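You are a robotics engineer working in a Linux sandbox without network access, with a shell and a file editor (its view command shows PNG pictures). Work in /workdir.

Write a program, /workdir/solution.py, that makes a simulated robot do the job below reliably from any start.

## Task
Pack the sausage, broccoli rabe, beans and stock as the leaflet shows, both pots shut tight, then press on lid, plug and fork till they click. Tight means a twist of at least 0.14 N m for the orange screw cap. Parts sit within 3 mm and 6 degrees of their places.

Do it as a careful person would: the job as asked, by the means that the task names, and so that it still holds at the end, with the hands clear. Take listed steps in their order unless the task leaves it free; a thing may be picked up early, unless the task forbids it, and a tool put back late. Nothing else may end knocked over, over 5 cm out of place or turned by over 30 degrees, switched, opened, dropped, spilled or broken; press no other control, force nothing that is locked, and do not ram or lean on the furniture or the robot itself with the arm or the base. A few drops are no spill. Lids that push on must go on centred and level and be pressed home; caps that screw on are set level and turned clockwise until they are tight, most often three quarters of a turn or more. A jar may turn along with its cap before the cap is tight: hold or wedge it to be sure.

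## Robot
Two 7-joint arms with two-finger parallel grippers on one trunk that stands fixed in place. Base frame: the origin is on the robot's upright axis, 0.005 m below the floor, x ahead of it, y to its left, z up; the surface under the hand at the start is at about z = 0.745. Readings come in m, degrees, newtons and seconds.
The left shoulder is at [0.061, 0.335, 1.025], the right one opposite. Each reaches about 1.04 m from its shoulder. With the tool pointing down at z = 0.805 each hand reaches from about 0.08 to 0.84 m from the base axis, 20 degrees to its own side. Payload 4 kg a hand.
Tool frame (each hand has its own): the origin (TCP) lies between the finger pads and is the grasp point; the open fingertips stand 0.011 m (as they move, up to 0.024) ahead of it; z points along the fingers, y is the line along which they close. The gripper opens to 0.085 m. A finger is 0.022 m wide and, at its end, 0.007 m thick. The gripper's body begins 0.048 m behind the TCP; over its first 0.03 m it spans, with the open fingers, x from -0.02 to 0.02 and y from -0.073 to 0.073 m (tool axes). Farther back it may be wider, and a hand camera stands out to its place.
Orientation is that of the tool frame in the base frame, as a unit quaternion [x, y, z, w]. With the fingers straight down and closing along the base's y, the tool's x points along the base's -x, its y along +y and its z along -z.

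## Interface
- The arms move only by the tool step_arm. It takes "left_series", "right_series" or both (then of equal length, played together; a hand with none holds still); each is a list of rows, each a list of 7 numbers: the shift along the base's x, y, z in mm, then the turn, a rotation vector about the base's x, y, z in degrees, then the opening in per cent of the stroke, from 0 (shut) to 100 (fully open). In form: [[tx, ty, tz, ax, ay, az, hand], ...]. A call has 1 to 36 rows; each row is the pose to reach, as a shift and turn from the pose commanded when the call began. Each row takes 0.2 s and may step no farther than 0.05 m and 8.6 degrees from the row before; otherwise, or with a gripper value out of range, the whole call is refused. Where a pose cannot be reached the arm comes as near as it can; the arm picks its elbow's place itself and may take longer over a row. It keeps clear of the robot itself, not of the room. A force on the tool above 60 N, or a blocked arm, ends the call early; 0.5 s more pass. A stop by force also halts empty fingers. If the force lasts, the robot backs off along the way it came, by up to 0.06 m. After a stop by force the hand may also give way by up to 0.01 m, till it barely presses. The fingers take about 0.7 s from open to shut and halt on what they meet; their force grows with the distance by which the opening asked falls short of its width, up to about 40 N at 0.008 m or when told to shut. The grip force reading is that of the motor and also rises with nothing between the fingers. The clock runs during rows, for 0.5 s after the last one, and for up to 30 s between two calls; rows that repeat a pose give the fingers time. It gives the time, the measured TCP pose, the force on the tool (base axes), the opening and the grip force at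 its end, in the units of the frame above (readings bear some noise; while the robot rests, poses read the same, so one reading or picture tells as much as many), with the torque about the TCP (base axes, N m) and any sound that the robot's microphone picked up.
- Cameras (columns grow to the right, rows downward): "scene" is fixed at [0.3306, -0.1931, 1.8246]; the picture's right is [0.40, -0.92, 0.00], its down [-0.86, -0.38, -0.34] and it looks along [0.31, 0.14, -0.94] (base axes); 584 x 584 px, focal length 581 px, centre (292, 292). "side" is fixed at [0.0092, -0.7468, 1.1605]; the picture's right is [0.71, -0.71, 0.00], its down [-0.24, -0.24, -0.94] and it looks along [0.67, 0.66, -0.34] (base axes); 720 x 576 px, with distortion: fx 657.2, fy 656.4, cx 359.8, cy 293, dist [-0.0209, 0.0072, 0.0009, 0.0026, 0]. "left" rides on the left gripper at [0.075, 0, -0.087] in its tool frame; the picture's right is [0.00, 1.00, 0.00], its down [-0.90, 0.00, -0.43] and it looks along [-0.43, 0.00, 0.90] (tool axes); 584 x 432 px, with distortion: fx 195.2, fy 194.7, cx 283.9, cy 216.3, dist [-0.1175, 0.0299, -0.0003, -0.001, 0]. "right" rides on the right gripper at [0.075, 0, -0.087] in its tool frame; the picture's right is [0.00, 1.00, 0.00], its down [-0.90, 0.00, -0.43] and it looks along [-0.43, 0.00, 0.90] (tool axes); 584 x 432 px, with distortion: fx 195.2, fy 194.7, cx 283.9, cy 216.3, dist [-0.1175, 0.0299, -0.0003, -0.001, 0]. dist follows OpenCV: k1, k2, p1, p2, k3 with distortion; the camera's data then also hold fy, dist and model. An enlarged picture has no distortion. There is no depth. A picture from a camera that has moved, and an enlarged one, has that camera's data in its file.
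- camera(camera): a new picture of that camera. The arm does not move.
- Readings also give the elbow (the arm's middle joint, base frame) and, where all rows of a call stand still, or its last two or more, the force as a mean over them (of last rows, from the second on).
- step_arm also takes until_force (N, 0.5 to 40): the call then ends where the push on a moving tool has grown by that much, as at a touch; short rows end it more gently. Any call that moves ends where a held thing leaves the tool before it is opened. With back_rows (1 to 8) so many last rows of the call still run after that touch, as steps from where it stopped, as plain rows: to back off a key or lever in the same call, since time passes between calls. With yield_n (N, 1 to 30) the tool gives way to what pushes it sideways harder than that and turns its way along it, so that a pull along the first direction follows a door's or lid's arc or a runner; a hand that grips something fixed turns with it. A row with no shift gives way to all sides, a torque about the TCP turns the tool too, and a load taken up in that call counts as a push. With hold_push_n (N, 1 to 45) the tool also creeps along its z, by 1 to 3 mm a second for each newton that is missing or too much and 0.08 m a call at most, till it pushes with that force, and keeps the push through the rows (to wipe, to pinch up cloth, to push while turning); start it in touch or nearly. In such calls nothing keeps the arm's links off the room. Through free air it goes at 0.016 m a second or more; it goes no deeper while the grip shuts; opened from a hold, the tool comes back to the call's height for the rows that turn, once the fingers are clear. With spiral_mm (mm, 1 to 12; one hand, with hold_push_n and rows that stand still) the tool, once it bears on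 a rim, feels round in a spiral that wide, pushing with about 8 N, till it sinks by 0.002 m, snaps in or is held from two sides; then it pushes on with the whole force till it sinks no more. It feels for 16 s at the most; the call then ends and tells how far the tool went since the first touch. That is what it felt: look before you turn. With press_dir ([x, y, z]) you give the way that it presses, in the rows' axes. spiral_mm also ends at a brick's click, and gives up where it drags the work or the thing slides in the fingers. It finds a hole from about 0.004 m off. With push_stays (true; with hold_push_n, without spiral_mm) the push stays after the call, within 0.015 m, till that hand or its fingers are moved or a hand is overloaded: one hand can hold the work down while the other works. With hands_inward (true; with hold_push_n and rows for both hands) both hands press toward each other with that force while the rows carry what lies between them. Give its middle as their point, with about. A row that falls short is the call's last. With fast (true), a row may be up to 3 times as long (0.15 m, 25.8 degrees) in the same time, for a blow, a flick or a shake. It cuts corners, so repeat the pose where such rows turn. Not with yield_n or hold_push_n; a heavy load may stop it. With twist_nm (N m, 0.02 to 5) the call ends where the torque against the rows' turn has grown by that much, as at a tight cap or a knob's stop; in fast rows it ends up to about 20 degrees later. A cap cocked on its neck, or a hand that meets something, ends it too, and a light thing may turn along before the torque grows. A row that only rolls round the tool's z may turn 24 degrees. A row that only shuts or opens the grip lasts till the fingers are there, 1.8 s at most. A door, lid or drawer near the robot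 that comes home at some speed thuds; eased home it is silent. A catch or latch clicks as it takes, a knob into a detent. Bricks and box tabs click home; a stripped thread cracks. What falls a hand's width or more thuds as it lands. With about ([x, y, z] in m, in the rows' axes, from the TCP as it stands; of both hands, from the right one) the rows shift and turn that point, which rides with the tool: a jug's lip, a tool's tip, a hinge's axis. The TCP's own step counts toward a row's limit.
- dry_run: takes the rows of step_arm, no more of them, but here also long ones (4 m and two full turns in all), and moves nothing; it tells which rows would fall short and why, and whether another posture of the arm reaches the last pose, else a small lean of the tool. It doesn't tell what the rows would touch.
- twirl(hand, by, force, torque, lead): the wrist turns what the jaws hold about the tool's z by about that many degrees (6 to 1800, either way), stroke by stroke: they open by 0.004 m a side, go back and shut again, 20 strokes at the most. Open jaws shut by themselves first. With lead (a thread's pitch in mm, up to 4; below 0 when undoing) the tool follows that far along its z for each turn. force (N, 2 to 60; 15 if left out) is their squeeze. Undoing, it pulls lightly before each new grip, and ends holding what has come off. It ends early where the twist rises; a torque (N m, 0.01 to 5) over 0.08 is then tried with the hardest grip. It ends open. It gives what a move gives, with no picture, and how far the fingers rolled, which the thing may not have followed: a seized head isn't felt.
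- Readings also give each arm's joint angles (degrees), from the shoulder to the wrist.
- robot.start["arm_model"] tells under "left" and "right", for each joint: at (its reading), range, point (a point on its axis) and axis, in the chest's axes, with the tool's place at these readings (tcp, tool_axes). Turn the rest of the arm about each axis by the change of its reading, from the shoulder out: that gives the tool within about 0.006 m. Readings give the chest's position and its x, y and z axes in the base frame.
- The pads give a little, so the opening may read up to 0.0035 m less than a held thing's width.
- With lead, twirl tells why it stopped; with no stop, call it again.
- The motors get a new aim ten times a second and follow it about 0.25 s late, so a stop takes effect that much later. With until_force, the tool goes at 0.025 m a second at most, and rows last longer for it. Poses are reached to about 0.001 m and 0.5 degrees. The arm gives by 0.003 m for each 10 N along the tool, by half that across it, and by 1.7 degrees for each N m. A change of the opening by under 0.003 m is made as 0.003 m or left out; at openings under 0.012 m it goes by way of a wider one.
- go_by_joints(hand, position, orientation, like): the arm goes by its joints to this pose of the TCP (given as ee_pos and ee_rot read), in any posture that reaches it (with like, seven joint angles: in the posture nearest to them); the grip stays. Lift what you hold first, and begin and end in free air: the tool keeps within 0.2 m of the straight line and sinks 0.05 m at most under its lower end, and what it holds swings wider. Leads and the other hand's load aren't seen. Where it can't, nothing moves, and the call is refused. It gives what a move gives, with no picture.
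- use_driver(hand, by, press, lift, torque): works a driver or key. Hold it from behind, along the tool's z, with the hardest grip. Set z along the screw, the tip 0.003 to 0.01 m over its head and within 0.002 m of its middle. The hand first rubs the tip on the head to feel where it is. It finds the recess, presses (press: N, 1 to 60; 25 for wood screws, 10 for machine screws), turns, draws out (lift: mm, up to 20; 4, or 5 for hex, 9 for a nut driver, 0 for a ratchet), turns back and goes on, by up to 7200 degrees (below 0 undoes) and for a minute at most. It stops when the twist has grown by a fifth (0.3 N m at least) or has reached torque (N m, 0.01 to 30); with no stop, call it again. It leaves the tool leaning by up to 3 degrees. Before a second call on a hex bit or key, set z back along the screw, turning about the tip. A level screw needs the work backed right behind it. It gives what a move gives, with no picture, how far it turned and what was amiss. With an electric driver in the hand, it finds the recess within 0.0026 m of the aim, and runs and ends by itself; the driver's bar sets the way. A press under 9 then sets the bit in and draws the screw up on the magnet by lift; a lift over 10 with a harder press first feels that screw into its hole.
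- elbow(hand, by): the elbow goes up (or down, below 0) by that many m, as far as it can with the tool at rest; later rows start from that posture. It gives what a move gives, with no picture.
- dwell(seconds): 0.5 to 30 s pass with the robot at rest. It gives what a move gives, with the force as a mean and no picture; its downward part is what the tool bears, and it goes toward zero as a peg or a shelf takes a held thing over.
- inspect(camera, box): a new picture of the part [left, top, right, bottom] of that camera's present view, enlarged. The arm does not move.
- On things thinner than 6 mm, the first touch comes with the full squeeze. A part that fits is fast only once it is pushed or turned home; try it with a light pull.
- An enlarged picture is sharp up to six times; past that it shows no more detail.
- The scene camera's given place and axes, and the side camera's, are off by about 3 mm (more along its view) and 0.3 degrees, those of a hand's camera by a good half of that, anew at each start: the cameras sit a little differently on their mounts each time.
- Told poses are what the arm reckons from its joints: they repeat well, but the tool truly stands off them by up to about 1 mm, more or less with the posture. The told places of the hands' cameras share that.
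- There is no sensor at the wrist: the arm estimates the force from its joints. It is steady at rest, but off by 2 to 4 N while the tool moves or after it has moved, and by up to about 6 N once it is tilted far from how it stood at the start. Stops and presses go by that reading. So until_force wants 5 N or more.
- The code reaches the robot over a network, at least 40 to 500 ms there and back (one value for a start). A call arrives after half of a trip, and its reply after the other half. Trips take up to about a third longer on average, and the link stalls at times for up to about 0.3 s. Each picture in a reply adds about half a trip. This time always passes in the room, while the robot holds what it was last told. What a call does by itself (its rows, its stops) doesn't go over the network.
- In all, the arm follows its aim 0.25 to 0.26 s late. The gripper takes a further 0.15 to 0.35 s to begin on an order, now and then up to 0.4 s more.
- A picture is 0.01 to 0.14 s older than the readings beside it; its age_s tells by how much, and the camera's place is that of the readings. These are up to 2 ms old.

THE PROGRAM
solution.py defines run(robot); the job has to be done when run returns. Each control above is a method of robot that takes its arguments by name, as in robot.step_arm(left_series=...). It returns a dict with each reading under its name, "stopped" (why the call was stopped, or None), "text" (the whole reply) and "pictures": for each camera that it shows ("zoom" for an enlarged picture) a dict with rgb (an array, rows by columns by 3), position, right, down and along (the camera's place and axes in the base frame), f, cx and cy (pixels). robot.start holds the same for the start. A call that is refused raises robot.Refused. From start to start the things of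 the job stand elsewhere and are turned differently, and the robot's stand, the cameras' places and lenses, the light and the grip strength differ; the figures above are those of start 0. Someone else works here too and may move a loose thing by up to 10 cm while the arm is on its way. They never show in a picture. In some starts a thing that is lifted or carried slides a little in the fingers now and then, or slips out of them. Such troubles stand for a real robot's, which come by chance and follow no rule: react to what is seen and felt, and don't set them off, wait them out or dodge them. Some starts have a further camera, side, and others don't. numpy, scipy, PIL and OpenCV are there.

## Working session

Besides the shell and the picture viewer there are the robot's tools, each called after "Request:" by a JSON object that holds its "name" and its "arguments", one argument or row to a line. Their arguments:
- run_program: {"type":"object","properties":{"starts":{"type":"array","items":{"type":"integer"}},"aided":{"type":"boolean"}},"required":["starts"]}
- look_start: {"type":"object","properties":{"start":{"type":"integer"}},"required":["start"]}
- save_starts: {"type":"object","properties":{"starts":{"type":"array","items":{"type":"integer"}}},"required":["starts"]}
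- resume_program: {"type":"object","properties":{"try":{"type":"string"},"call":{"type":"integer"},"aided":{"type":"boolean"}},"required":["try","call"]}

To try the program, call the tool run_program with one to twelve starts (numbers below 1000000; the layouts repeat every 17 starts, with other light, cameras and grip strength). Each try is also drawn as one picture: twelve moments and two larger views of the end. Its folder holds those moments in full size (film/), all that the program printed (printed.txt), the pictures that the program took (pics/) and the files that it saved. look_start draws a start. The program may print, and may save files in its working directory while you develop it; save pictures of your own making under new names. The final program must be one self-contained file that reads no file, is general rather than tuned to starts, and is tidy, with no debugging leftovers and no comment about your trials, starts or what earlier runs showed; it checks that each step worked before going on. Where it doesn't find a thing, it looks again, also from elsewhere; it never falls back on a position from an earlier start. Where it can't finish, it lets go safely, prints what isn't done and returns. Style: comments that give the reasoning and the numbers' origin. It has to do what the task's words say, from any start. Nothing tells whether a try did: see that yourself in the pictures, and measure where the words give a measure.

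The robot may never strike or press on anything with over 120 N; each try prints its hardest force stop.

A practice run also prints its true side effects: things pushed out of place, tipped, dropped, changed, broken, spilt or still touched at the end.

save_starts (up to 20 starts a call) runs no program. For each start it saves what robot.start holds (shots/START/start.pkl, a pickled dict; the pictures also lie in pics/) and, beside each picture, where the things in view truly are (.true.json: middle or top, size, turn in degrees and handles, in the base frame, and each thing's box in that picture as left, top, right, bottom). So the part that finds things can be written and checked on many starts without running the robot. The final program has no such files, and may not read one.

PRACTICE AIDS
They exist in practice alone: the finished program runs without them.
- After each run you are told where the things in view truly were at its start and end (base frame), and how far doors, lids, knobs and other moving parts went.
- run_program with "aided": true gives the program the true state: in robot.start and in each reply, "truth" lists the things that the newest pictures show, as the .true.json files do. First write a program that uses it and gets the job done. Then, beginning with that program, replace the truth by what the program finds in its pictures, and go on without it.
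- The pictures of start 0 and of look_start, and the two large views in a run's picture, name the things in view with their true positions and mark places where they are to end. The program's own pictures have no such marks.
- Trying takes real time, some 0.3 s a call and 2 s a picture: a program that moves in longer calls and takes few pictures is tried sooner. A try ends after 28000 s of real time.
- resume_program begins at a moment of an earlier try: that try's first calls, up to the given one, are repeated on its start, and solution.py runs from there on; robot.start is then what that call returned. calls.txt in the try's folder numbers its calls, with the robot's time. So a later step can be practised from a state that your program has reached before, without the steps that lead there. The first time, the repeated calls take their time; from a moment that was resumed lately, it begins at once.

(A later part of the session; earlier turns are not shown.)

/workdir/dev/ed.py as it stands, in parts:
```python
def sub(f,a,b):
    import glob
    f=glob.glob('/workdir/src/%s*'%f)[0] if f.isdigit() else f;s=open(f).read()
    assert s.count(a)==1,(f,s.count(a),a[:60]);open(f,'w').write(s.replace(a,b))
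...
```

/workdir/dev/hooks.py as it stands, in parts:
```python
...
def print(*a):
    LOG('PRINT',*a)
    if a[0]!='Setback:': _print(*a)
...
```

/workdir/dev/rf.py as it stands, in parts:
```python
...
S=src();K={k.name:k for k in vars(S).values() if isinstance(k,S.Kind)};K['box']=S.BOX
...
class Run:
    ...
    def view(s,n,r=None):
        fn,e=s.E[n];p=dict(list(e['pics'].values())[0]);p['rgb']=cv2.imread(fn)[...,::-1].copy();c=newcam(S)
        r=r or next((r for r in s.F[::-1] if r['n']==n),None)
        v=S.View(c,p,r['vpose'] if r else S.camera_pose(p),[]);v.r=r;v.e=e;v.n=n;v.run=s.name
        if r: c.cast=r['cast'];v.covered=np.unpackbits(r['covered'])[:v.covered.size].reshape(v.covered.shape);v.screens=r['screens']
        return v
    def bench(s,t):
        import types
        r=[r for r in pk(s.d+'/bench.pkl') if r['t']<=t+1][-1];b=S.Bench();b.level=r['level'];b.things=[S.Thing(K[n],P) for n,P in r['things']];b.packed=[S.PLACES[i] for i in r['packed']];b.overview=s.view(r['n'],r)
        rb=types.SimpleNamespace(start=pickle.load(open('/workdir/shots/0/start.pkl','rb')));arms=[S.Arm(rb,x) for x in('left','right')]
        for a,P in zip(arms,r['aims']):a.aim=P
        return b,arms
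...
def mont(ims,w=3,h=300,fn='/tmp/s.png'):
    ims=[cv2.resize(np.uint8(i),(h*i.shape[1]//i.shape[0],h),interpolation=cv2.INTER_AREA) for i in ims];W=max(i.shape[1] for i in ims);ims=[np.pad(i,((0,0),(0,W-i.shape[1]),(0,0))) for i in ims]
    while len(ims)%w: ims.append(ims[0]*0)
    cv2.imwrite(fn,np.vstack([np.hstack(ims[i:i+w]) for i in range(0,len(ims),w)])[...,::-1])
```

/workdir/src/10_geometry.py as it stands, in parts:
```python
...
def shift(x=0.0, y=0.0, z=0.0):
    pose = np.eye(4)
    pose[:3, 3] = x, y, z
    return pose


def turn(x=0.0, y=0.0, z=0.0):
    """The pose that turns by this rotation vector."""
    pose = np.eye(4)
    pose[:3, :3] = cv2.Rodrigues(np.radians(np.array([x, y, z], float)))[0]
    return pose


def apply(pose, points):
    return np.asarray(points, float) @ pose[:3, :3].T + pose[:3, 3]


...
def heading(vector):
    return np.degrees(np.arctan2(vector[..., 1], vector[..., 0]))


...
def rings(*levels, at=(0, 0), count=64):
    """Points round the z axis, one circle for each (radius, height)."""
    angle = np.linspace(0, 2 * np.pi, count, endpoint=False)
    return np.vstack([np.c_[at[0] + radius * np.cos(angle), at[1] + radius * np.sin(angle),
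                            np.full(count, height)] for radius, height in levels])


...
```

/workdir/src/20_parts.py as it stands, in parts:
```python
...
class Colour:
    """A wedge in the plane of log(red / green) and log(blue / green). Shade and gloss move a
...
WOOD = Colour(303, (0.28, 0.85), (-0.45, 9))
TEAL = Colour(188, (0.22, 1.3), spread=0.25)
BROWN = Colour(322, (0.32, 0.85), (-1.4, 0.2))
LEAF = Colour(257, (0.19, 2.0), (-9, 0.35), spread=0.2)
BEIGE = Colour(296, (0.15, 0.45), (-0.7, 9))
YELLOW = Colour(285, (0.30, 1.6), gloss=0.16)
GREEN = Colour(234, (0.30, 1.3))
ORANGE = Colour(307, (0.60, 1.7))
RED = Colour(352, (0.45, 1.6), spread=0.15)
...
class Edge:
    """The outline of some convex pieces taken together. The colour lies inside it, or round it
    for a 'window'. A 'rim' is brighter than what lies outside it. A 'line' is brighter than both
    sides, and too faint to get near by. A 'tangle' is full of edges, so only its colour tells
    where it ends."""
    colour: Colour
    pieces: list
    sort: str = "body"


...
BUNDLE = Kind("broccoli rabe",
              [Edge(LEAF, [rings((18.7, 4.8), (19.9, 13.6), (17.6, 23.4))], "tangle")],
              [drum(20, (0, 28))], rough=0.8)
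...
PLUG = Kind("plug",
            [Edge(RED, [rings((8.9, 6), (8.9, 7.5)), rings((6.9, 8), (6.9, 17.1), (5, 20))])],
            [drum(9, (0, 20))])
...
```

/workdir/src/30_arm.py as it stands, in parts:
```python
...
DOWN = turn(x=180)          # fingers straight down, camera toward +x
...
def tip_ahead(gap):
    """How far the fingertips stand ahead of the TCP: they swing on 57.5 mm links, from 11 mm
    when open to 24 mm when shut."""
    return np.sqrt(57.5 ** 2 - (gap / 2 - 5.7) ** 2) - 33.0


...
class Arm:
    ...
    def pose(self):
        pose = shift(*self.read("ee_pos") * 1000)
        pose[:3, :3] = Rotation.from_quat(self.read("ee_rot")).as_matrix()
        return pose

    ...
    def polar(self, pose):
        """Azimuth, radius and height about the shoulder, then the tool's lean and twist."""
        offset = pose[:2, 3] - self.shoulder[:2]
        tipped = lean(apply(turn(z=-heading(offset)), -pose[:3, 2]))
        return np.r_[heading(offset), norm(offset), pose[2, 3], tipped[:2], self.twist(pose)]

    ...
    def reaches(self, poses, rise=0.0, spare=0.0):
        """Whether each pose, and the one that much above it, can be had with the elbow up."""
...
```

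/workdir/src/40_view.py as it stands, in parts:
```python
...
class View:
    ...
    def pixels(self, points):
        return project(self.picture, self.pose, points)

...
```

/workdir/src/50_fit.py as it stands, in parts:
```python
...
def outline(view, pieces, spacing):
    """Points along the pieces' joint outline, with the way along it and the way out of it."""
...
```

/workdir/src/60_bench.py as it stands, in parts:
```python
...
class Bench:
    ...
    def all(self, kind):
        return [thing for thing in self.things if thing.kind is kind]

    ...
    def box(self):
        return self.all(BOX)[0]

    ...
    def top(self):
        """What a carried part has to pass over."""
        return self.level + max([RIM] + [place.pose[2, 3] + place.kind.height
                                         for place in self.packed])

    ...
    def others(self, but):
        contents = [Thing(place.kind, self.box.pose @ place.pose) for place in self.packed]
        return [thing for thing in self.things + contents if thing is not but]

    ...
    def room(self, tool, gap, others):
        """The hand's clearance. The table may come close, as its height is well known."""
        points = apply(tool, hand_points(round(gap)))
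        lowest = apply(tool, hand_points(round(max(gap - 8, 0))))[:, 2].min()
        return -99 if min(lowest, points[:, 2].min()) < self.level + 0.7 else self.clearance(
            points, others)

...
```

```bash
cd /workdir && sed -n 300,600p src/70_job.py; cat dev/hooks.py dev/rf.py
```

```text
        (arm, thing), bench = self.load, self.bench
        stance = inv(plan.goal) @ plan.leave
        for _ in range(3):
            self.hover(bench.box.pose @ place.pose @ stance)
            self.measure_load()
            before = arm.aim
            if not self.measure_box(arm):
                point = bench.box.pose[:3, 3]
                arm.rise(110)
                if not (self.find_box(self.eyes[arm].look(), point, 160)
                        or self.find_box(self.scene.look(), point, 160)):
                    break
            goal = bench.box.pose @ place.pose
            way = bench.stance(arm, thing.kind, inv(self.in_hand), goal, bench.others(thing),
                               True, 0)
            stance = inv(goal) @ way[1] if way else stance
            change = between(before, goal @ stance @ inv(self.in_hand))
            if before is arm.aim and norm(change[:2]) < 25 and norm(change[3:]) < 12:
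                return goal @ stance
        raise Setback("the box is not where it was seen")

    def seat(self, leave, place):
        """Lowers the load into its place. Where it lands on an edge instead, it is lifted a
        little and tried again close by: the seats leave only about 1 mm of play."""
        arm, thing = self.load
        clicks, soft = arm.clicks, thing.kind in (SAUSAGE, BUNDLE)
        tries = np.vstack([np.zeros((2, 3)), rings((1.1, 0), count=6), rings((2.2, 0), count=6)])
        for aside in tries[:3 if soft else None]:
            tool = shift(*aside) @ leave @ inv(self.in_hand)
            arm.line(arm.within_reach(shift(z=arm.aim[2, 3] - tool[2, 3]) @ tool), rest=0)
            arm.lower(shift(z=0.5 if soft else -3) @ tool, 5 if soft else 14)
            if place.push and arm.clicks == clicks:
                arm.push(place.push)
            if not arm.holds(HOLDS[thing.kind]):
                break
            # A divider that is two thirds down its slots drops the rest, however it has slid.
            if arm.clicks > clicks or arm.pose[2, 3] - tool[2, 3] < (
                    15 if thing.kind is DIVIDER else place.proud):
                arm.line(shift(z=max(arm.pose[2, 3] - arm.aim[2, 3], 0)) @ arm.aim, rest=0)
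                return
            arm.rise(4)
            if not aside.any():
                self.measure_load()
        raise Setback(f"the {thing.kind.name} does not go into its place")

    def fingertips_on(self, thing, gap, sweep):
        """An arm and its poses, through a clockwise turn of up to the sweep, that have its
        fingertips on top of a thing. It leans as little as its reach allows."""
        top = shift(*apply(thing.pose, [HOLDS[thing.kind].shifts[0], 0, thing.kind.height]))
        others, ways = self.bench.others(thing), []
        for arm, pitch in itertools.product(self.arms, (0, -10, -20, -30, -40)):
            poses = np.array([top @ turn(z=arm.polar(top)[0] + twist) @ turn(y=pitch) @ DOWN
                              @ shift(PAD_HALF if pitch else 0, 0, -tip_ahead(gap))
                              for twist in range(140, -141, -7)])
            free = [ok and self.bench.room(shift(z=-3) @ pose, gap, others) > 0.5
                    for ok, pose in zip(arm.reaches(poses, 20), poses)]
            for first in np.flatnonzero(free):
                run = poses[first:first + [*free[first:first + sweep // 7 + 1], 0].index(0)]
                swing = arm.twist(run[len(run) // 2]) - (0 if sweep else arm.twist(arm.aim))
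                if len(run) > sweep // 25:
                    ways.append((abs(pitch) - len(run) + abs(swing) / 60
                                 + 5 * (apart(arm.aim, top) > 100), arm, run))
        if not ways:
            raise Setback(f"the fingertips can't get on top of the {thing.kind.name}")
        return min(ways, key=lambda way: way[0])[1:]

    def touch(self, arm, pose):
        """Brings the fingertips down on a top; gives how much higher it is than the pose."""
        if arm.lower(shift(z=-12) @ pose, 17):
            raise Setback("the fingertips found nothing to press on")
        return arm.pose[2, 3] - pose[2, 3]

    def press_home(self, arm, pose, thing, place):
        """Presses on top of a part with the shut fingers, harder each time, till it clicks.
        Push fits take up to 45 N, more than a part can be pushed by its sides."""
        arm.jaws(0)
        self.go(arm, shift(z=12) @ pose)
        clicks = arm.clicks
        for force in (32, 44, 54, 58):
            self.touch(arm, pose)
            arm.press(force)
            arm.rise(3)
            if arm.clicks > clicks:
                break
        proud = self.touch(arm, pose) + thing.pose[2, 3] - (self.bench.box.pose @ place.pose)[2, 3]
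        arm.rise(HOVER)
        if arm.clicks == clicks and proud > 1.2:
            raise Setback(f"the {thing.kind.name} has not clicked")
        arm.jaws(60)

    def tighten(self, arm, poses):
        """Screws the cap down with the fingertips on its top: beside it there is no room to go
        round. Their push also holds the pot on the box's floor, by 0.006 N m for each newton,
        so 42 N let the cap be tightened to well over 0.14 N m before the pot turns along.
        The thread is 450 degrees long; a light push does for most of it."""
        arm.jaws(ON_CAP)
        stroke = 7 * (len(poses) - 1)
        self.go(arm, shift(z=8) @ poses[0])
        turned, sunk = CAP_START, 0.0
        while turned < 900:
            firm = turned > 440
            sunk += self.touch(arm, shift(z=sunk) @ poses[0])
            # Over 33 mm from its aim, the arm takes itself for blocked.
            push = between(arm.aim, arm.loaded(42 if firm else 12))[:3]
            pushed = [shift(*push * min(1, 33 / norm(push))) @ shift(z=sunk) @ pose for pose in poses]
            arm.line(pushed[0], step=8)
            guard = dict(twist_nm=TIGHT) if firm else {}
            tight = not arm.follow(pushed[1:], **guard) and "torque grew" in arm.reading["text"]
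            arm.line(shift(z=sunk + 6 + poses[0][2, 3] - arm.pose[2, 3]) @ arm.pose, step=10, rest=0)
            turned += stroke
            if tight or turned > 440 + 1.9 * stroke:
                break
            back = [pose for pose in poses[::-1] if arm.twist(pose) > arm.twist(arm.aim)]
            arm.line(shift(z=sunk + 6) @ (back or poses)[0], rest=0)
            arm.follow([shift(z=sunk + 6) @ pose for pose in back])
        arm.rise(HOVER)
        arm.jaws(60)

    def fill(self, thing, plan, place):
        """Puts one part in its place and looks how it sits."""
        arm = plan.arm
        plan = self.pick(thing, plan, HOLDS[thing.kind].pitch)
        leave = self.line_up(plan, place)
        clicks = arm.clicks
        self.seat(leave, place)
        if thing.kind is CAP:       # start the thread while the jaws keep the cap level
            arm.follow([shift(z=-2) @ arm.aim @ self.in_hand @ turn(z=-angle) @ inv(self.in_hand)
                        for angle in np.linspace(0, CAP_START, 8)])
        self.let_go()
        thing.clicked = place.push > 0 and arm.clicks > clicks
        self.check(arm, thing, place)

    def fasten(self, thing, place):
        """Screws or presses home a part that sits in its place, and ticks the place off."""
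        if thing.kind is CAP or place.push and not thing.clicked:
            arm, poses = self.fingertips_on(thing, *(ON_CAP, 150) if thing.kind is CAP else (0, 0))
            if apart(arm.aim, poses[0]) > 100:      # a hand that was away looks first
                self.go(arm, arm.within_reach(shift(z=HOVER) @ poses[len(poses) // 2]))
                return self.check(arm, thing, place)
            if thing.kind is CAP:
                self.tighten(arm, poses)
            else:
                self.press_home(arm, poses[0], thing, place)
        self.bench.things.remove(thing)
        self.bench.packed.append(place)

    def slide_box(self, goal):
        """Slides the box along the table by a wall, or by the handle once it is shut."""
        bench = self.bench
        kind, on_box = bench.box_sign()
        plan = bench.plan_slide(self.arms, goal)
        if not plan:
            raise Setback("the box can't be slid")
        arm, hold = plan.arm, HOLDS[LID if kind is LID else BOX]
        arm.jaws(hold.free + 8)
        self.go(arm, shift(z=HOVER) @ plan.take @ plan.grip)
        if not self.measure_box(arm):
            raise Setback("the box is not where it was seen")
        tool = bench.box.pose @ on_box @ plan.grip
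        self.go(arm, shift(z=HOVER) @ tool)
        if not arm.lower(tool, 0):
            raise Setback("something is in the way of the fingers at the box")
        arm.jaws(hold.squeeze)
        way = between(bench.box.pose, goal)
        arm.follow([moved(bench.box.pose, way * share) @ on_box @ plan.grip
                    for share in np.linspace(0, 1, 20)], until_force=15.0)
        bench.move_box(levelled(arm.pose @ inv(on_box @ plan.grip)))
        arm.jaws(hold.free)
        arm.rise(HOVER)
        if not self.measure_box(arm):
            raise Setback("the box is not where it was slid to")

    # ---- the whole

    def recover(self):
        """After a setback: a load goes back to where it was taken, and the hands go up."""
        if self.load:
            arm, thing = self.load
            arm.rise(max(self.bench.top + 12 - (arm.aim @ self.in_hand)[2, 3], 0))
            try:
                self.measure_load()
            except Setback:
                if not arm.holds(HOLDS[thing.kind]):
                    self.load = None
            if self.load:
                self.set_down(thing.pose)
        for arm in self.arms:
            if (short := self.bench.top + 40 - arm.aim[2, 3]) > 0:
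                arm.jaws(max(arm.opening, arm.gap + 4) if arm.opening < arm.gap - 1 else arm.opening)
                arm.rise(short)

    def persist(self, action, tries):
        """Repeats an action till it reports that it is done, with a fresh look after a setback."""
        failed = False
        while True:
            try:
                if failed:
                    self.recover()
                    if self.calibrated:
                        self.survey()
                failed = False
                if action():
                    return
            except (Setback, self.robot.Refused) as trouble:
                print("Setback:", trouble)
                failed, tries = True, tries - 1
            tries -= 0.2        # a round that gets nowhere must not go on for ever either
            if tries <= 0:
                raise Setback("too many setbacks")

    def prepare(self):
        """Finds the box, calibrates all cameras on it, and finds the rest."""
        bench = self.bench
        self.park(self.arms)
        view = self.scene.look()
        self.scene.balance(view)
        if not self.find_box(view, (600, 0), 750):
            self.sweep(BOX)
        for arm in sorted(self.arms, key=lambda arm: arm.polar(bench.box.pose)[1]):
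            self.calibrate(arm)
        self.park(self.arms)
        view = self.scene.look(apply(bench.box.pose, BOX.points), 20)
        seen, support = hunt(view, BOX, bench.box.pose, FLAT)
        if support > SURE:
            self.scene.error = shift(*between(seen, bench.box.pose)[:3]) @ self.scene.error
        self.survey()
        return True

    def advance(self, step):
        """One move toward filling the places of a step; true once all are filled. Taking a part
        out of the box again is delicate, so after some tries it stays, and is reported."""
        bench = self.bench
        places = [place for place in step if place not in bench.packed]
        if not places:
            return True
        for place in places:
            for thing in filter(bench.in_box, bench.all(place.kind)):
                misfit = 0 if thing.clicked else bench.misfit(thing, place)
                if misfit < NEAR_ENOUGH + 0.1 * min(thing.corrections, 3) ** 2:
                    self.flaws[place] = misfit > 1
                    self.fasten(thing, place)
                    return False
        if not any(bench.all(place.kind) for place in places):
            self.sweep(places[0].kind)
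        thing, plan, place = bench.choose(self.arms, places)
        thing.corrections += bench.in_box(thing)
        if (not plan or step is STEPS[1]) and (goal := bench.handier(self.arms)) is not None:
            self.box_home = bench.box.pose if self.box_home is None else self.box_home
            self.slide_box(goal)
        elif not plan:
            raise Setback(f"no grip gets the {thing.kind.name} to its place")
        elif place:
            self.fill(thing, plan, place)
        elif any(apart(arm.aim, arm.home) > 20 for arm in self.arms):
            self.survey()           # a free spot is chosen from a fresh picture only
        else:
            self.set_down(self.pick(thing, plan, 100).leave)
            thing.pose = plan.goal
        return False

    def put_box_back(self):
        if self.box_home is not None:
            off = between(self.box_home, self.bench.box.pose)
            excess = max(norm(off[:2]) / STRAY, abs(off[5]) / 26)
            if excess > 1:
                self.slide_box(moved(self.box_home, off * 0.8 / excess))
                return False
        self.park(self.arms)
        return True

    def run(self):
        try:
            self.persist(self.prepare, 3)
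            for step in STEPS:
                self.persist(lambda: self.advance(step), 5 + 3 * len(step))
            self.persist(self.put_box_back, 3)
        except Setback:
            with contextlib.suppress(Setback, self.robot.Refused):
                self.recover()
                self.park(self.arms)
            left = [place.kind.name for place in PLACES if place not in self.bench.packed]
            print("Not done:", ", ".join(left) or "sliding the box back")
        for place in filter(self.flaws.get, PLACES):
            print(f"Not done: a {place.kind.name} sits a little off its place")


def run(robot):
    Job(robot).run()
# ---- development hooks
_NAMES={'supper box':BOX,'divider':DIVIDER,'browned sausage':SAUSAGE,'broccoli rabe bundle':BUNDLE,'white bean pot':BEANS,'chicken stock pot':STOCK,'green pot lid':POT_LID,'orange screw cap':CAP,'box lid':LID,'vent plug':PLUG,'travel fork':FORK}
_fits=open('fits.pkl','wb');_fit=fit;_look=Camera.look;_depth=[0]
def _terr(kind,pose):
    T=[t for t in (_Spy.truth or []) if _NAMES.get(t['name']) is kind]
    if not T: return ''
    c=apply(pose,[0,0,T[0]['size'][2]*500]);t=min(T,key=lambda t:norm(np.array(t['centre'])*1000-c))
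    return 'err %s yaw %.0f tilt %.0f/%d'%(np.round(c-np.array(t['centre'])*1000,1).tolist(),wrap(heading(pose[:3,0])-t['yaw']-90*(kind is DIVIDER),kind.period or 1e-3),tilt(pose),t['tilt'])
def _lk(self,*a):
    v=_look(self,*a);v.n=_Spy.me.n;return v
Camera.look=_lk
def fit(views,kind,pose,doubt,span=8):
    r=_fit(views,kind,pose,doubt,span)
    if not _depth[0]:
        v=views[-1];LOG('    fit',kind.name,'#%d'%v.n,len(views),'span',span,'sup',r[1],'d',between(pose,r[0]),_terr(kind,r[0]))
        _pk.dump(dict(n=v.n,kind=kind.name,guess=pose,doubt=doubt,span=span,pose=r[0],sup=r[1],vpose=v.pose,cast=v.camera.cast,covered=np.packbits(v.covered),screens=v.screens,tag=_Spy.me.tag),_fits);_fits.flush()
    return r
def _quiet(f):
    def g(*a,**k):
        _depth[0]+=1
        try: return f(*a,**k)
        finally: _depth[0]-=1
    return g
seek=_quiet(seek)
_lkn=likeness;_post=posture
def posture(*a): r=_post(*a);posture.s=r[1];return r
def likeness(v,k,P):
    r=_lkn(v,k,P)
    if _depth[0]: LOG('    fit rate',k.name,'#%d'%v.n,'like',r,'sup',posture.s,'score',r*(.5+posture.s),_terr(k,P))
    return r
def _wrap(cls,name,before=None,after=None):
    f=getattr(cls,name)
    def g(self,*a,**k):
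        if before: LOG(name,*before(self,*a))
        old=_Spy.me.tag
        if cls is Job: _Spy.me.tag=name
        try: r=f(self,*a,**k)
        finally: _Spy.me.tag=old
        if after: LOG(' ',name,'->',*after(self,r,*a))
        return r
    setattr(cls,name,g)
def _rel():
    T=_Spy.truth or [];B=[t for t in T if t['name']=='supper box']
    return [(t['name'][:5],np.round(apply(turn(z=-B[0]['yaw']),(np.array(t['centre'])-B[0]['centre'])*1000)+[0,0,28]).tolist(),t['yaw']) for t in T if 'stock' in t['name'] or 'orange' in t['name']] if B else []
for _n in 'fill survey calibrate line_up let_go set_down press_home recover slide_box sweep measure measure_load measure_box'.split(): _wrap(Job,_n,(lambda *a:[]) if not _n.startswith('measure') else None)
_wrap(Job,'survey',None,lambda s,r:[(t.kind.name,_terr(t.kind,t.pose)[4:]) for t in s.bench.things])
_wrap(Job,'pick',lambda s,t,p,m:['=====',t.kind.name,p.arm.side,'cost',p.cost,p.arm.polar(p.take@p.grip),p.arm.polar(p.leave@p.grip)],lambda s,p,t,*a:['gap',p.arm.gap,'F',p.arm.read('gripper_force'),'cost',p.cost,p.arm.polar(p.arm.aim),'drop',p.leave[2,3]-p.goal[2,3]])
_wrap(Job,'check',None,lambda s,r,arm,t,p:[s.bench.misfit(t,p),between(p.pose,inv(s.bench.box.pose)@t.pose)])
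_wrap(Job,'seat',lambda s,l,p:_rel() if p.kind is CAP else [])
_wrap(Job,'touch',None,lambda s,r,*a:[r])
_wrap(Job,'tighten',lambda *a:_rel(),lambda s,r,arm,cap:(s.eyes[arm].look(),_rel())[1])
_wrap(Arm,'lower',None,lambda s,r,g,sl:[r,between(g,s.pose),'F',s.force,'gap',s.gap])
_wrap(Arm,'push',lambda s,f:[f,s.pose[2,3]],lambda s,r,f:[s.pose[2,3],s.force])
_wrap(Arm,'press',lambda s,f:[f,s.pose[2,3]])
_print=print
def print(*a):
    LOG('PRINT',*a)
    if a[0]!='Setback:': _print(*a)
_bn=open('bench.pkl','wb')
def _dump(b,arms,places):
    _pk.dump(dict(t=_Spy.t,level=b.level,things=[(t.kind.name,t.pose) for t in b.things],packed=[PLACES.index(p) for p in b.packed],aims=[a.aim for a in arms],n=b.overview.n,vpose=b.overview.pose,cast=b.overview.camera.cast,covered=np.packbits(b.overview.covered),screens=[]),_bn);_bn.flush();return ['cpu',_time.process_time()]
_wrap(Bench,'choose',_dump)
_jr=Job.run
def _judged(s):
    _jr(s);T=s.robot.camera(camera='scene').get('truth')
    if not T: return
    B=[t for t in T if t['name']=='supper box'][0];by=B['yaw'];by+=np.clip(wrap(heading(s.bench.box.pose[:3,0])-by),-.5,.5);o=[]
    for t in T:
        k=_NAMES[t['name']]
        if k is BOX: continue
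        r=apply(turn(z=-by),(np.array(t['centre'])-B['centre'])*1000)+[0,0,28-t['size'][2]*500];e=min([r-p.pose[:3,3] for p in PLACES if p.kind is k],key=norm);y=wrap(t['yaw']-B['yaw'],k.period or 1e-3)
        if norm(e)>2 or abs(y)>2 or t['tilt']>2 and k is not SAUSAGE: o.append('%s%s y%d t%d'%(k.name[:5],np.round(e,1).tolist(),y,t['tilt']) if norm(e)<30 else k.name[:3])
    LOG('PRINT JUDGE',len(T),*o)
Job.run=_judged
"""recorded views of the runs"""
import sys;sys.path.insert(0,'/workdir/dev')
from data import *
S=src();K={k.name:k for k in vars(S).values() if isinstance(k,S.Kind)};K['box']=S.BOX
np.set_printoptions(precision=1,suppress=True,linewidth=170)
def pk(fn):
    f=open(fn,'rb');F=[]
    try:
        while True:F.append(pickle.load(f))
    except EOFError:return F
class Run:
    def __init__(s,d):
        s.d=d=d if '/' in d else '/workdir/runs/'+d;s.name=os.path.basename(d)
        files=sorted((f for f in glob.glob(d+'/pics/*.png') if not os.path.basename(f).startswith('000_')),key=lambda f:int(os.path.basename(f).split('_')[0]))
        s.L=load(d);s.E=dict((e['n'],(fn,e)) for fn,e in zip(files,[e for e in s.L if e['pics']]));s.F=pk(d+'/fits.pkl')
    def view(s,n,r=None):
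        fn,e=s.E[n];p=dict(list(e['pics'].values())[0]);p['rgb']=cv2.imread(fn)[...,::-1].copy();c=newcam(S)
        r=r or next((r for r in s.F[::-1] if r['n']==n),None)
        v=S.View(c,p,r['vpose'] if r else S.camera_pose(p),[]);v.r=r;v.e=e;v.n=n;v.run=s.name
        if r: c.cast=r['cast'];v.covered=np.unpackbits(r['covered'])[:v.covered.size].reshape(v.covered.shape);v.screens=r['screens']
        return v
    def bench(s,t):
        import types
        r=[r for r in pk(s.d+'/bench.pkl') if r['t']<=t+1][-1];b=S.Bench();b.level=r['level'];b.things=[S.Thing(K[n],P) for n,P in r['things']];b.packed=[S.PLACES[i] for i in r['packed']];b.overview=s.view(r['n'],r)
        rb=types.SimpleNamespace(start=pickle.load(open('/workdir/shots/0/start.pkl','rb')));arms=[S.Arm(rb,x) for x in('left','right')]
        for a,P in zip(arms,r['aims']):a.aim=P
        return b,arms
def truth(v,kind,pose):
    T=[t for t in v.e['truth'] or [] if NAMES.get(t['name']) and getattr(S,NAMES[t['name']]).name==kind.name]
    return min(T,key=lambda t:S.norm(np.array(t['centre'])*1000-pose[:3,3])) if T else None
def err(t,pose): return S.apply(pose,[0,0,t['size'][2]*500])-np.array(t['centre'])*1000
def views(name,tags,pat='0[12]*'):
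    for d in sorted(glob.glob('/workdir/runs/'+pat)):
        if not os.path.exists(d+'/fits.pkl'): continue
        R=Run(d)
        for n in sorted({r['n'] for r in R.F if r['kind']==name and r['tag'] in tags}):
            if n in R.E:
                v=R.view(n,[r for r in R.F if r['n']==n and r['kind']==name][-1]);v.t=truth(v,K[name],v.r['pose'])
                if v.t and S.norm(err(v.t,v.r['pose']))<25: yield v
def mont(ims,w=3,h=300,fn='/tmp/s.png'):
    ims=[cv2.resize(np.uint8(i),(h*i.shape[1]//i.shape[0],h),interpolation=cv2.INTER_AREA) for i in ims];W=max(i.shape[1] for i in ims);ims=[np.pad(i,((0,0),(0,W-i.shape[1]),(0,0))) for i in ims]
    while len(ims)%w: ims.append(ims[0]*0)
    cv2.imwrite(fn,np.vstack([np.hstack(ims[i:i+w]) for i in range(0,len(ims),w)])[...,::-1])
```

```bash
cd /workdir && cat dev/lg.sh dev/sum.py; dev/lg.sh 023_start3 300 322 fit | grep -E "rate box|survey|PRINT" | cut -c1-220 | head -20; nproc
```

```text
#!/bin/bash
# lg.sh RUN [from [to [fit]]]
awk -v a=${2:-0} -v b=${3:-99999} '$1>=a && $1<=b || $1!~/^[0-9]+$/' /workdir/runs/$1/log.txt | grep -v "survey\|elbow \[\|let_go\|fill$\|seat$\|line_up\|choose cpu\|recover$\|fit plug.*99/" | { [ -n "$4" ] && cat || grep -v "^ *[0-9]* *fit "; } | sed 's/, / /g; s/ yaw -\?0 / /; s/-\?\b0\.0\b/0/g; s/  */ /g' | cut -c1-140
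"""sum.py RUNPREFIX: one line per start"""
import sys,glob,re
for d in sorted(glob.glob('/workdir/runs/%s*'%sys.argv[1]),key=lambda d:int(d.split('start')[1])):
    o=[]
    for l in open(d+'/log.txt'):
        t=l.split()[0] if l.split() else ''
        if m:=re.search(r'===== (\w\w\w).* (left|right) cost ([\d.]+)',l): o.append('%s/%s%.0f'%(m[1],m[2][0],float(m[3])))
        elif m:=re.search(r'check -> ([\d.]+)',l): o.append('=%.1f'%float(m[1]))
        elif m:=re.search(r'PRINT (.*)',l): o.append('[%s %s]'%(t,m[1].replace('Setback: ','').replace('the ','')[:200 if 'JUDGE' in l else 60]))
        elif 'slide_box' in l: o.append('SLIDE')
        elif 'set_down' in l: o.append('>')
        elif 'snap' in l: o.append('*')
        elif 'heard' in l: o.append('(%s %s)'%(t,re.search(r"heard: ([^']*)",l)[1]))
        elif ' press ' in l: o.append('p')
        elif 'torque grew' in l: o.append('T')
        elif ' sweep' in l: o.append('SWEEP')
        elif 'CRASH' in l: o.append('CRASH '+''.join(open(d+'/log.txt').readlines()[-7:]))
        elif 'step_arm' in l and ('reach' in l or 'blocked' in l or 'left the' in l or 'force' in l): o.append('(%s %s)'%(t,re.search('reach|blocked|left the|force',l)[0]))
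    s=' '.join(o).replace(' =','=').replace(' *','*');s=re.sub(r'(\[\d+ ([^\]]*)\])( \[\d+ \2\])+',r'\1+',s)
    print(d.split('start')[1],'(L%d)'%(int(d.split('start')[1])%17),s)
 306 PRINT Setback: the right arm was stopped: stopped in row 11 (right hand): the held thing left the tool; the commanded pose is now the m
 315 fit rate box #182 like 0.74 sup 0.53 score 0.77 
 315 fit rate box #182 like 0.86 sup 0.43 score 0.79 
 315 fit rate box #182 like 0.49 sup 0.3 score 0.39 
 315 fit rate box #182 like 0.33 sup 0.25 score 0.25 
2
```

```bash
cd /workdir && cat dev/show.py dev/surv.py; cd dev && python show.py 023_start3 182
```

```text
from rf import *
R=Run(sys.argv[1]);ims=[]
for a in sys.argv[2:]:
    v=R.view(int(a.strip('r')));r=v.r
    im=draw(S,v,S.DIVIDED_BOX if r['kind']=='box' and r['screens'] else K[r['kind']],r['pose']) if r and 'r' not in a and r['kind'] in K else v.picture['rgb'].copy()
    cv2.putText(im,a,(5,20),0,.7,(255,255,0),2);ims.append(im)
mont(ims,2 if len(ims) in(2,4) else min(3,len(ims)),432 if len(ims)<3 else 330)
"""real Job.survey on stored first scene pictures"""
from rf import *
import time,types
def first_scene(d):
    L=load(d);files=sorted((f for f in glob.glob(d+'/pics/*.png') if not os.path.basename(f).startswith('000_')),key=lambda f:int(os.path.basename(f).split('_')[0]))
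    for fn,e in zip(files,[e for e in L if e['pics']]):
        if 'scene' in e['pics'] and e['truth']:
            p=dict(e['pics']['scene']);p['rgb']=cv2.imread(fn)[...,::-1].copy();return p,e['truth']
    return None,None
sc={};_seek=S.seek;lk=S.likeness;ft=S.fit
def f2(*a): r=ft(*a);f2.s=r[1];return r
def l2(v,K,P): r=lk(v,K,P);sc.setdefault(K,[]).append((r*(.5+f2.s),P));return r
S.fit=f2;S.likeness=l2
def survey(d):
    p,T=first_scene(d)
    if p is None: return
    sc.clear();c=newcam(S);c.look=lambda *a:S.View(c,p,c.error@S.camera_pose(p),[])
    j=S.Job.__new__(S.Job);j.arms=[];j.scene=c;j.bench=b=S.Bench();B=tpose(S,[t for t in T if t['name']=='supper box'][0]);b.level=B[2,3]
    v=c.look();c.balance(v);ok=j.find_box(v,(600,0),750)
    c.error=S.shift(*S.between(b.box.pose,B)[:3]);b.box.pose=B;t0=time.time();j.survey();line=os.path.basename(d)+' L%d'%(int(d.split('start')[1])%17)
    im=p['rgb'].copy();v=b.overview
    for t in b.things:
        for q in v.pixels(S.outline(v,[S.apply(t.pose,x) for x in t.kind.edges[0].pieces],3)[0]): cv2.circle(im,tuple(np.int32(q.round())),0,(255,0,255))
    for t in T:
        if t['name'] in NAMES:
            k=getattr(S,NAMES[t['name']]);e=min([err(t,x.pose) for x in b.all(k)]+[np.ones(3)*999],key=S.norm)
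            if S.norm(e)>7: line+=' %s%s'%(k.name[:5],np.int32(e).tolist())
    for k in (S.LEAFLET,S.BOARD,S.RACK):
        if not b.all(k): line+=' no '+k.name
    for k,r in sc.items():
        got=[x.pose for x in b.all(k)]
        if got and k in S.HOLDS:
            lo=min(max([s for s,P in r if S.apart(P,Q)<20]+[0]) for Q in got);hi=max([s for s,P in r if all(S.apart(P,Q)>20 for Q in got)]+[0])
            if lo-hi<.25: line+=' %s %d(%d'%(k.name[:4],100*lo,100*hi)
    print(line,'%.0fs'%(time.time()-t0),flush=True);return im,b,T
if __name__=='__main__':
    seen=set();ims=[]
    for pat in sys.argv[1:] or ['0']:
        for d in sorted(glob.glob('/workdir/runs/%s*'%pat))[::-1]:
            if d.split('start')[1] in seen or not os.path.exists(d+'/spy.pkl'): continue
            r=survey(d)
            if r: seen.add(d.split('start')[1]);ims.append(r[0])
    mont(ims[:2],2,584)
```

View /tmp/s.png

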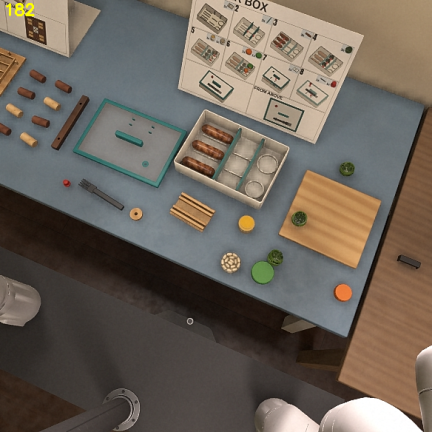

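```bash
cd /workdir && cat dev/ed.py && cat > /tmp/e.py <<'EOF'
import sys;sys.path.insert(0,'/workdir/dev')
from ed import *
sub('20','TEAL = Colour(188,','TEAL = Colour(183,')
sub('20','BROWN = Colour(322,','BROWN = Colour(318,')
sub('20','LEAF = Colour(257,','LEAF = Colour(253,')
sub('20','YELLOW = Colour(285, (0.30, 1.6), gloss','YELLOW = Colour(289, (0.30, 1.6), gloss')
sub('20','GREEN = Colour(234,','GREEN = Colour(237,')
sub('20','ORANGE = Colour(307, (0.60, 1.7))','ORANGE = Colour(312, (0.60, 1.7), spread=0.13)')
sub('20',"""A 'tangle' is full of edges, so only its colour tells
    where it ends.""","""A 'patch' has edges of its own inside, so only its colour
    tells where it ends.""")
sub('20','"tangle")','"patch")')
sub('50','"tangle"','"patch"')
sub('20',"[Edge(RED, [rings((8.9, 6), (8.9, 7.5)), rings((6.9, 8), (6.9, 17.1), (5, 20))])],",
"""[Edge(RED, [rings((8.9, 3.5), (8.9, 7.5)), rings((6.9, 8), (6.9, 17.1), (5, 20))],
                  "patch")],""")
EOF
python /tmp/e.py; cd dev; cat > /tmp/t.py <<'EOF'
import sys;sys.path.insert(0,'/workdir/dev')
from rf import *
R=Run('023_start1');b,arms=R.bench(1e4)
print([(t.kind.name,t.pose[:3,3]) for t in b.things],len(b.packed),S.heading(b.box.pose[:3,0]))
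t=b.all(S.POT_LID)[0];top=S.shift(*S.apply(t.pose,[0,0,15]))
for arm in arms:
  print(arm.polar(top))
  for pitch in (0,-10,-20,-30,-40,-50):
    poses=np.array([top@S.turn(z=arm.polar(top)[0]+tw)@S.turn(y=pitch)@S.DOWN@S.shift(11 if pitch else 0,0,-S.tip_ahead(0)) for tw in range(70,-71,-14)])
    print(pitch,[('%.0f'%b.room(S.shift(z=-3)@p,0,b.others(t)) if ok else '-') for ok,p in zip(arm.reaches(poses,20),poses)])
EOF
OMP_NUM_THREADS=1 python /tmp/t.py; python sum.py 023 | grep "^1 "
```

```text
def sub(f,a,b):
    import glob
    f=glob.glob('/workdir/src/%s*'%f)[0] if f.isdigit() else f;s=open(f).read()
    assert s.count(a)==1,(f,s.count(a),a[:60]);open(f,'w').write(s.replace(a,b))
def fn(f,name,b,ind='    '):
    """replace a whole def"""
    import glob,re
    f=glob.glob('/workdir/src/%s*'%f)[0];s=open(f).read()
    m=list(re.finditer(r'^%sdef %s\(.*\n(?:(?:%s .*|)\n)*?(?=\n*(?:^ {0,%d}\S|\Z))'%(ind,name,ind,len(ind)),s,re.M));assert len(m)==1,(name,len(m))
    open(f,'w').write(s[:m[0].start()]+b.strip('\n')+'\n'*bool(b)+s[m[0].end()+(not b):])
[('box', array([747.8,  81. , 730.5])), ('leaflet', array([856.9,  66.1, 730.9])), ('box lid', array([695.9, 332.3, 731.1])), ('rack', array([558.7, 126.3, 730.8])), ('board', array([ 716.8, -205.1,  730.9])), ('green lid', array([ 559.3, -203.7,  730.7])), ('plug', array([480.9, 271.2, 740.3])), ('fork', array([502.2, 392. , 730.9])), ('wooden ring', array([507.3, 254.2, 730.7]))] 11 -91.30675691794309
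[-46.9 730.9 745.7  -0.    0.   46.9]
0 ['-', '-', '-', '-', '-', '-', '-', '-', '-', '-', '-']
-10 ['30', '30', '30', '30', '30', '30', '30', '30', '30', '30', '30']
-20 ['30', '30', '30', '30', '30', '30', '30', '30', '30', '30', '30']
-30 ['30', '30', '30', '30', '30', '30', '30', '30', '30', '30', '30']
-40 ['30', '30', '30', '30', '30', '30', '30', '30', '30', '30', '30']
-50 ['30', '30', '30', '30', '30', '30', '30', '30', '30', '30', '27']
[ 14.2 515.  745.7  -0.    0.  -14.2]
0 ['30', '30', '30', '30', '30', '30', '30', '30', '30', '30', '30']
-10 ['30', '30', '30', '30', '30', '30', '30', '30', '30', '30', '30']
-20 ['30', '30', '30', '30', '30', '30', '30', '30', '30', '30', '30']
-30 ['30', '30', '30', '30', '30', '30', '30', '30', '30', '30', '30']
-40 ['30', '30', '30', '30', '30', '30', '30', '30', '30', '30', '30']
-50 ['30', '30', '30', '30', '30', '30', '30', '30', '30', '30', '30']
1 (L1) div/l5=0.2 div/l5=0.2 sau/l13=0.6 sau/r15 > sau/l7=0.1 sau/r27=0.5 bro/r7 (342 left the)=0.2 bro/r9 > bro/l2=0.2 bro/r22 > bro/l11 (523 left the) (524 left the) (526 left the) [526 left arm was stopped: stopped in row 8 (left hand): held thi] bro/l11=0.5 sto/r4=0.3 bea/l7=0.3 ora/l4=0.3 T gre/r7=0.4 [793 fingertips can't get on top of green lid]+ [802 Not done: green lid, box lid, plug, fork] [802 JUDGE 16 sausa[2.0, -0.8, -0.5] y-1 t0 sausa[0.5, 2.2, 0.5] y0 t14 box plu for]
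```

```bash
cd /workdir/dev; sed -i 's/^t=b.all(S.POT_LID)\[0\];/t=b.all(S.POT_LID)[0];t.pose=b.box.pose@S.STEPS[4][0].pose;/' /tmp/t.py; OMP_NUM_THREADS=1 python /tmp/t.py | tail -14; ./lg.sh 023_start1 778 796
```

```text
[-25.  800.9 775.5  -0.    0.   25. ]
0 ['-', '-', '-', '-', '-', '-', '-', '-', '-', '-', '-']
-10 ['-', '-', '-', '-', '-', '-', '-', '-', '-', '-', '-']
-20 ['-', '-', '-', '2', '2', '2', '2', '2', '-', '-', '-']
-30 ['-', '2', '2', '2', '2', '2', '2', '2', '2', '2', '-']
-40 ['-', '2', '2', '2', '2', '2', '2', '2', '2', '2', '-']
-50 ['-', '2', '2', '2', '2', '2', '2', '2', '2', '2', '-']
[ 23.9 793.7 775.5  -0.    0.  -23.9]
0 ['-', '-', '-', '-', '-', '-', '-', '-', '-', '-', '-']
-10 ['-', '-', '-', '-', '-', '-', '-', '-', '-', '-', '-']
-20 ['-', '-', '2', '2', '2', '2', '2', '2', '2', '-', '-']
-30 ['-', '2', '2', '2', '2', '2', '2', '2', '2', '2', '-']
-40 ['-', '2', '2', '2', '2', '2', '2', '2', '2', '2', '-']
-50 ['-', '2', '2', '2', '2', '2', '2', '2', '2', '2', '-']
 778 pick -> gap 56.8 F 21.8 cost 7.03 [14.1 509.6 756.3 0.3 -20.0 0.7] drop 0
 786 lower -> False [0.1 0.7 12.3 0.2 0 0] F [0.2 0.7 1.4] gap 56.8
 786 push 18 796.5
 788 push -> 786.0 [-0.8 1.1 -1.0]
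 793 check -> 0.36 [-0.7 0.4 -1.9 -2.0 0.7 0.1]
 793 PRINT Setback: the fingertips can't get on top of the green lid
```

```bash
cd /workdir/dev; python sum.py 023 | grep "^4 "; grep -n "in the way" ../runs/023_start4/log.txt | head -2; T=$(grep -m1 "in the way" ../runs/023_start4/log.txt | awk '{print $1}'); ./lg.sh 023_start4 $((T-14)) $T fit
```

```text
4 (L4) div/l3=0.2 div/l3=0.2 SLIDE sau/l6=0.1 sau/l6=0.1 sau/l21 [268 something is in way of fingers at sausage] sau/l22 [300 something is in way of fingers at sausage] sau/l21 [331 something is in way of fingers at sausage] sau/l21 [360 something is in way of fingers at sausage] sau/l21 [392 something is in way of fingers at sausage] sau/l22 [420 something is in way of fingers at sausage] sau/l22 [451 something is in way of fingers at sausage] sau/l21 [482 something is in way of fingers at sausage] sau/l21 [512 something is in way of fingers at sausage] sau/l21 [542 something is in way of fingers at sausage] sau/l22 [571 something is in way of fingers at sausage] [582 Not done: sausage, broccoli rabe, broccoli rabe, broccoli ra] [582 JUDGE 16 bro bro sau bro bea sto gre ora box plu for]
131:  268 PRINT Setback: something is in the way of the fingers at the sausage
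145:  300 PRINT Setback: something is in the way of the fingers at the sausage
 261 fit sausage #141 1 span 8 sup 0.98 d [0.5 0.1 0.9 0.8 -2.4 0.5] err [0.2 -0.1 1.2] yaw 1 tilt 3/90
 261 fit sausage #141 1 span 4 sup 1.0 d [0 -0.1 -0.3 0 0 -0.3] err [0.4 -0.2 0.1] tilt 0/90
 268 lower -> False [1.4 -0.6 11.9 0.5 0 -0.2] F [-0.1 0.3 0.7] gap 48.4
 268 PRINT Setback: something is in the way of the fingers at the sausage
```

```bash
cd /workdir/dev; ./lg.sh 023_start4 250 260 | grep pick; cat > /tmp/t.py <<'EOF'
import sys;sys.path.insert(0,'/workdir/dev')
from rf import *
R=Run('023_start4');b,arms=R.bench(262)
print([(t.kind.name,t.pose[:3,3],round(S.heading(t.pose[:3,0]))) for t in b.things if t.kind in(S.BOX,S.BOARD,S.LEAFLET,S.SAUSAGE)])
def dr(v):
    im=v.picture['rgb'].copy()
    for t in b.things:
        for q in v.pixels(S.outline(v,[S.apply(t.pose,x) for x in t.kind.edges[0].pieces],3)[0]): cv2.circle(im,tuple(np.int32(q.round())),0,(255,0,255))
    return im
e=[e for e in R.L if 266<e['t']<269] if 't' in R.L[0] else []
print(R.L[0].keys())
import glob
print(sorted(os.listdir(R.d+'/film')))
im=dr(b.overview)
mont([im[:350,150:500],R.view(141).picture['rgb']],2,432)
EOF
OMP_NUM_THREADS=1 python /tmp/t.py
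```

```text
 251 pick ===== sausage left cost 21.38 [-12.3 742.1 772.5 -12.0 -7.3 31.3] [-3.3 715.4 784.0 0 0 106.9]
[('box', array([708.1, 332.3, 741.8]), 104), ('leaflet', array([880.1, 338.3, 742.2]), 7), ('board', array([772.1,  33.5, 741.8]), 104), ('sausage', array([775.3, 164. , 741.9]), 19)]
dict_keys(['n', 'name', 'tag', 'args', 'text', 'truth', 'pics', 'reading'])
['00_0s.png', '01_42s.png', '02_63s.png', '03_100s.png', '04_147s.png', '05_213s.png', '06_269s.png', '07_360s.png', '08_458s.png', '09_523s.png', '10_552s.png', '11_583s.png']
```

View /tmp/s.png

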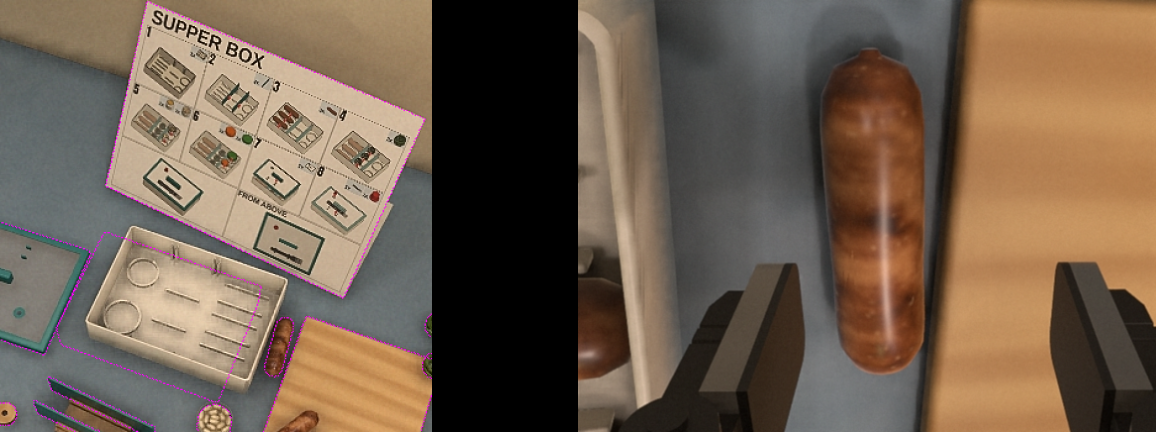

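```bash
cd /workdir/dev; ./lg.sh 023_start1 519 527;  ./lg.sh 023_start1 339 345; grep -h -A12 "===== broc" ../runs/02[123]*/log.txt | grep "pick ->" | awk '{printf "%s/%s ", $5,$7}'; echo;  grep -h -A12 "===== saus" ../runs/02[3]*/log.txt | grep "pick ->" | awk '{printf "%s/%s ", $5,$7}'
```

```text
 519 lower -> True [-0.4 -0.6 -0.2 0.3 0 0.2] F [-0.9 0.9 -0.3] gap 61.2
 521 lower -> True [0.1 -0.7 -0.4 0.3 0 0.1] F [-0.3 0.5 -0.3] gap 61.2
 523 #278 step_arm ['stopped in row 3 (left hand): the held thing left the tool']
 524 #279 step_arm ['stopped in row 1 (left hand): the held thing left the tool']
 524 pick -> gap 36.8 F 4.1 cost 10.88 [-30.2 471.4 769.5 0.3 -9.9 0.3] drop 2.7
 526 #280 step_arm ['stopped in row 8 (left hand): the held thing left the tool']
 526 PRINT Setback: the left arm was stopped: stopped in row 8 (left hand): the held thing left the tool; the commanded pose is now the meas
 340 lower -> True [-0.1 -0.3 0.2 -0.1 0.2 0.1] F [0.2 0.8 -0.2] gap 61.6
 342 #188 step_arm ['stopped in row 3 (right hand): the held thing left the tool']
37.5/8.9 36.9/6.7 38.1/7.6 37.2/5.0 37.2/7.6 38.1/6.3 38.1/7.4 37.2/5.1 37.5/5.9 36.9/5.5 37.5/6.6 37.6/8.7 37.6/6.3 36.8/4.3 35.2/4.5 37.6/9.7 36.8/8.0 37.6/9.0 36.8/4.1 36.4/5.1 37.5/4.8 36.7/5.7 36.7/6.1 37.5/6.3 36.1/5.5 37.5/5.6 37.5/8.2 36.7/5.0 37.1/4.7 35.5/4.3 36.8/4.4 38.0/8.2 37.6/6.3 36.8/3.8 36.8/4.2 
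24.4/10.4 24.0/9.2 24.0/7.2 24.4/9.0 24.0/5.5 23.5/6.7 24.3/5.4 24.1/5.8 24.1/6.3 23.5/8.3 24.0/5.5 24.0/5.8 24.0/5.1 24.0/5.1 25.0/6.8 24.0/5.7 24.0/6.4 24.0/6.1 
```

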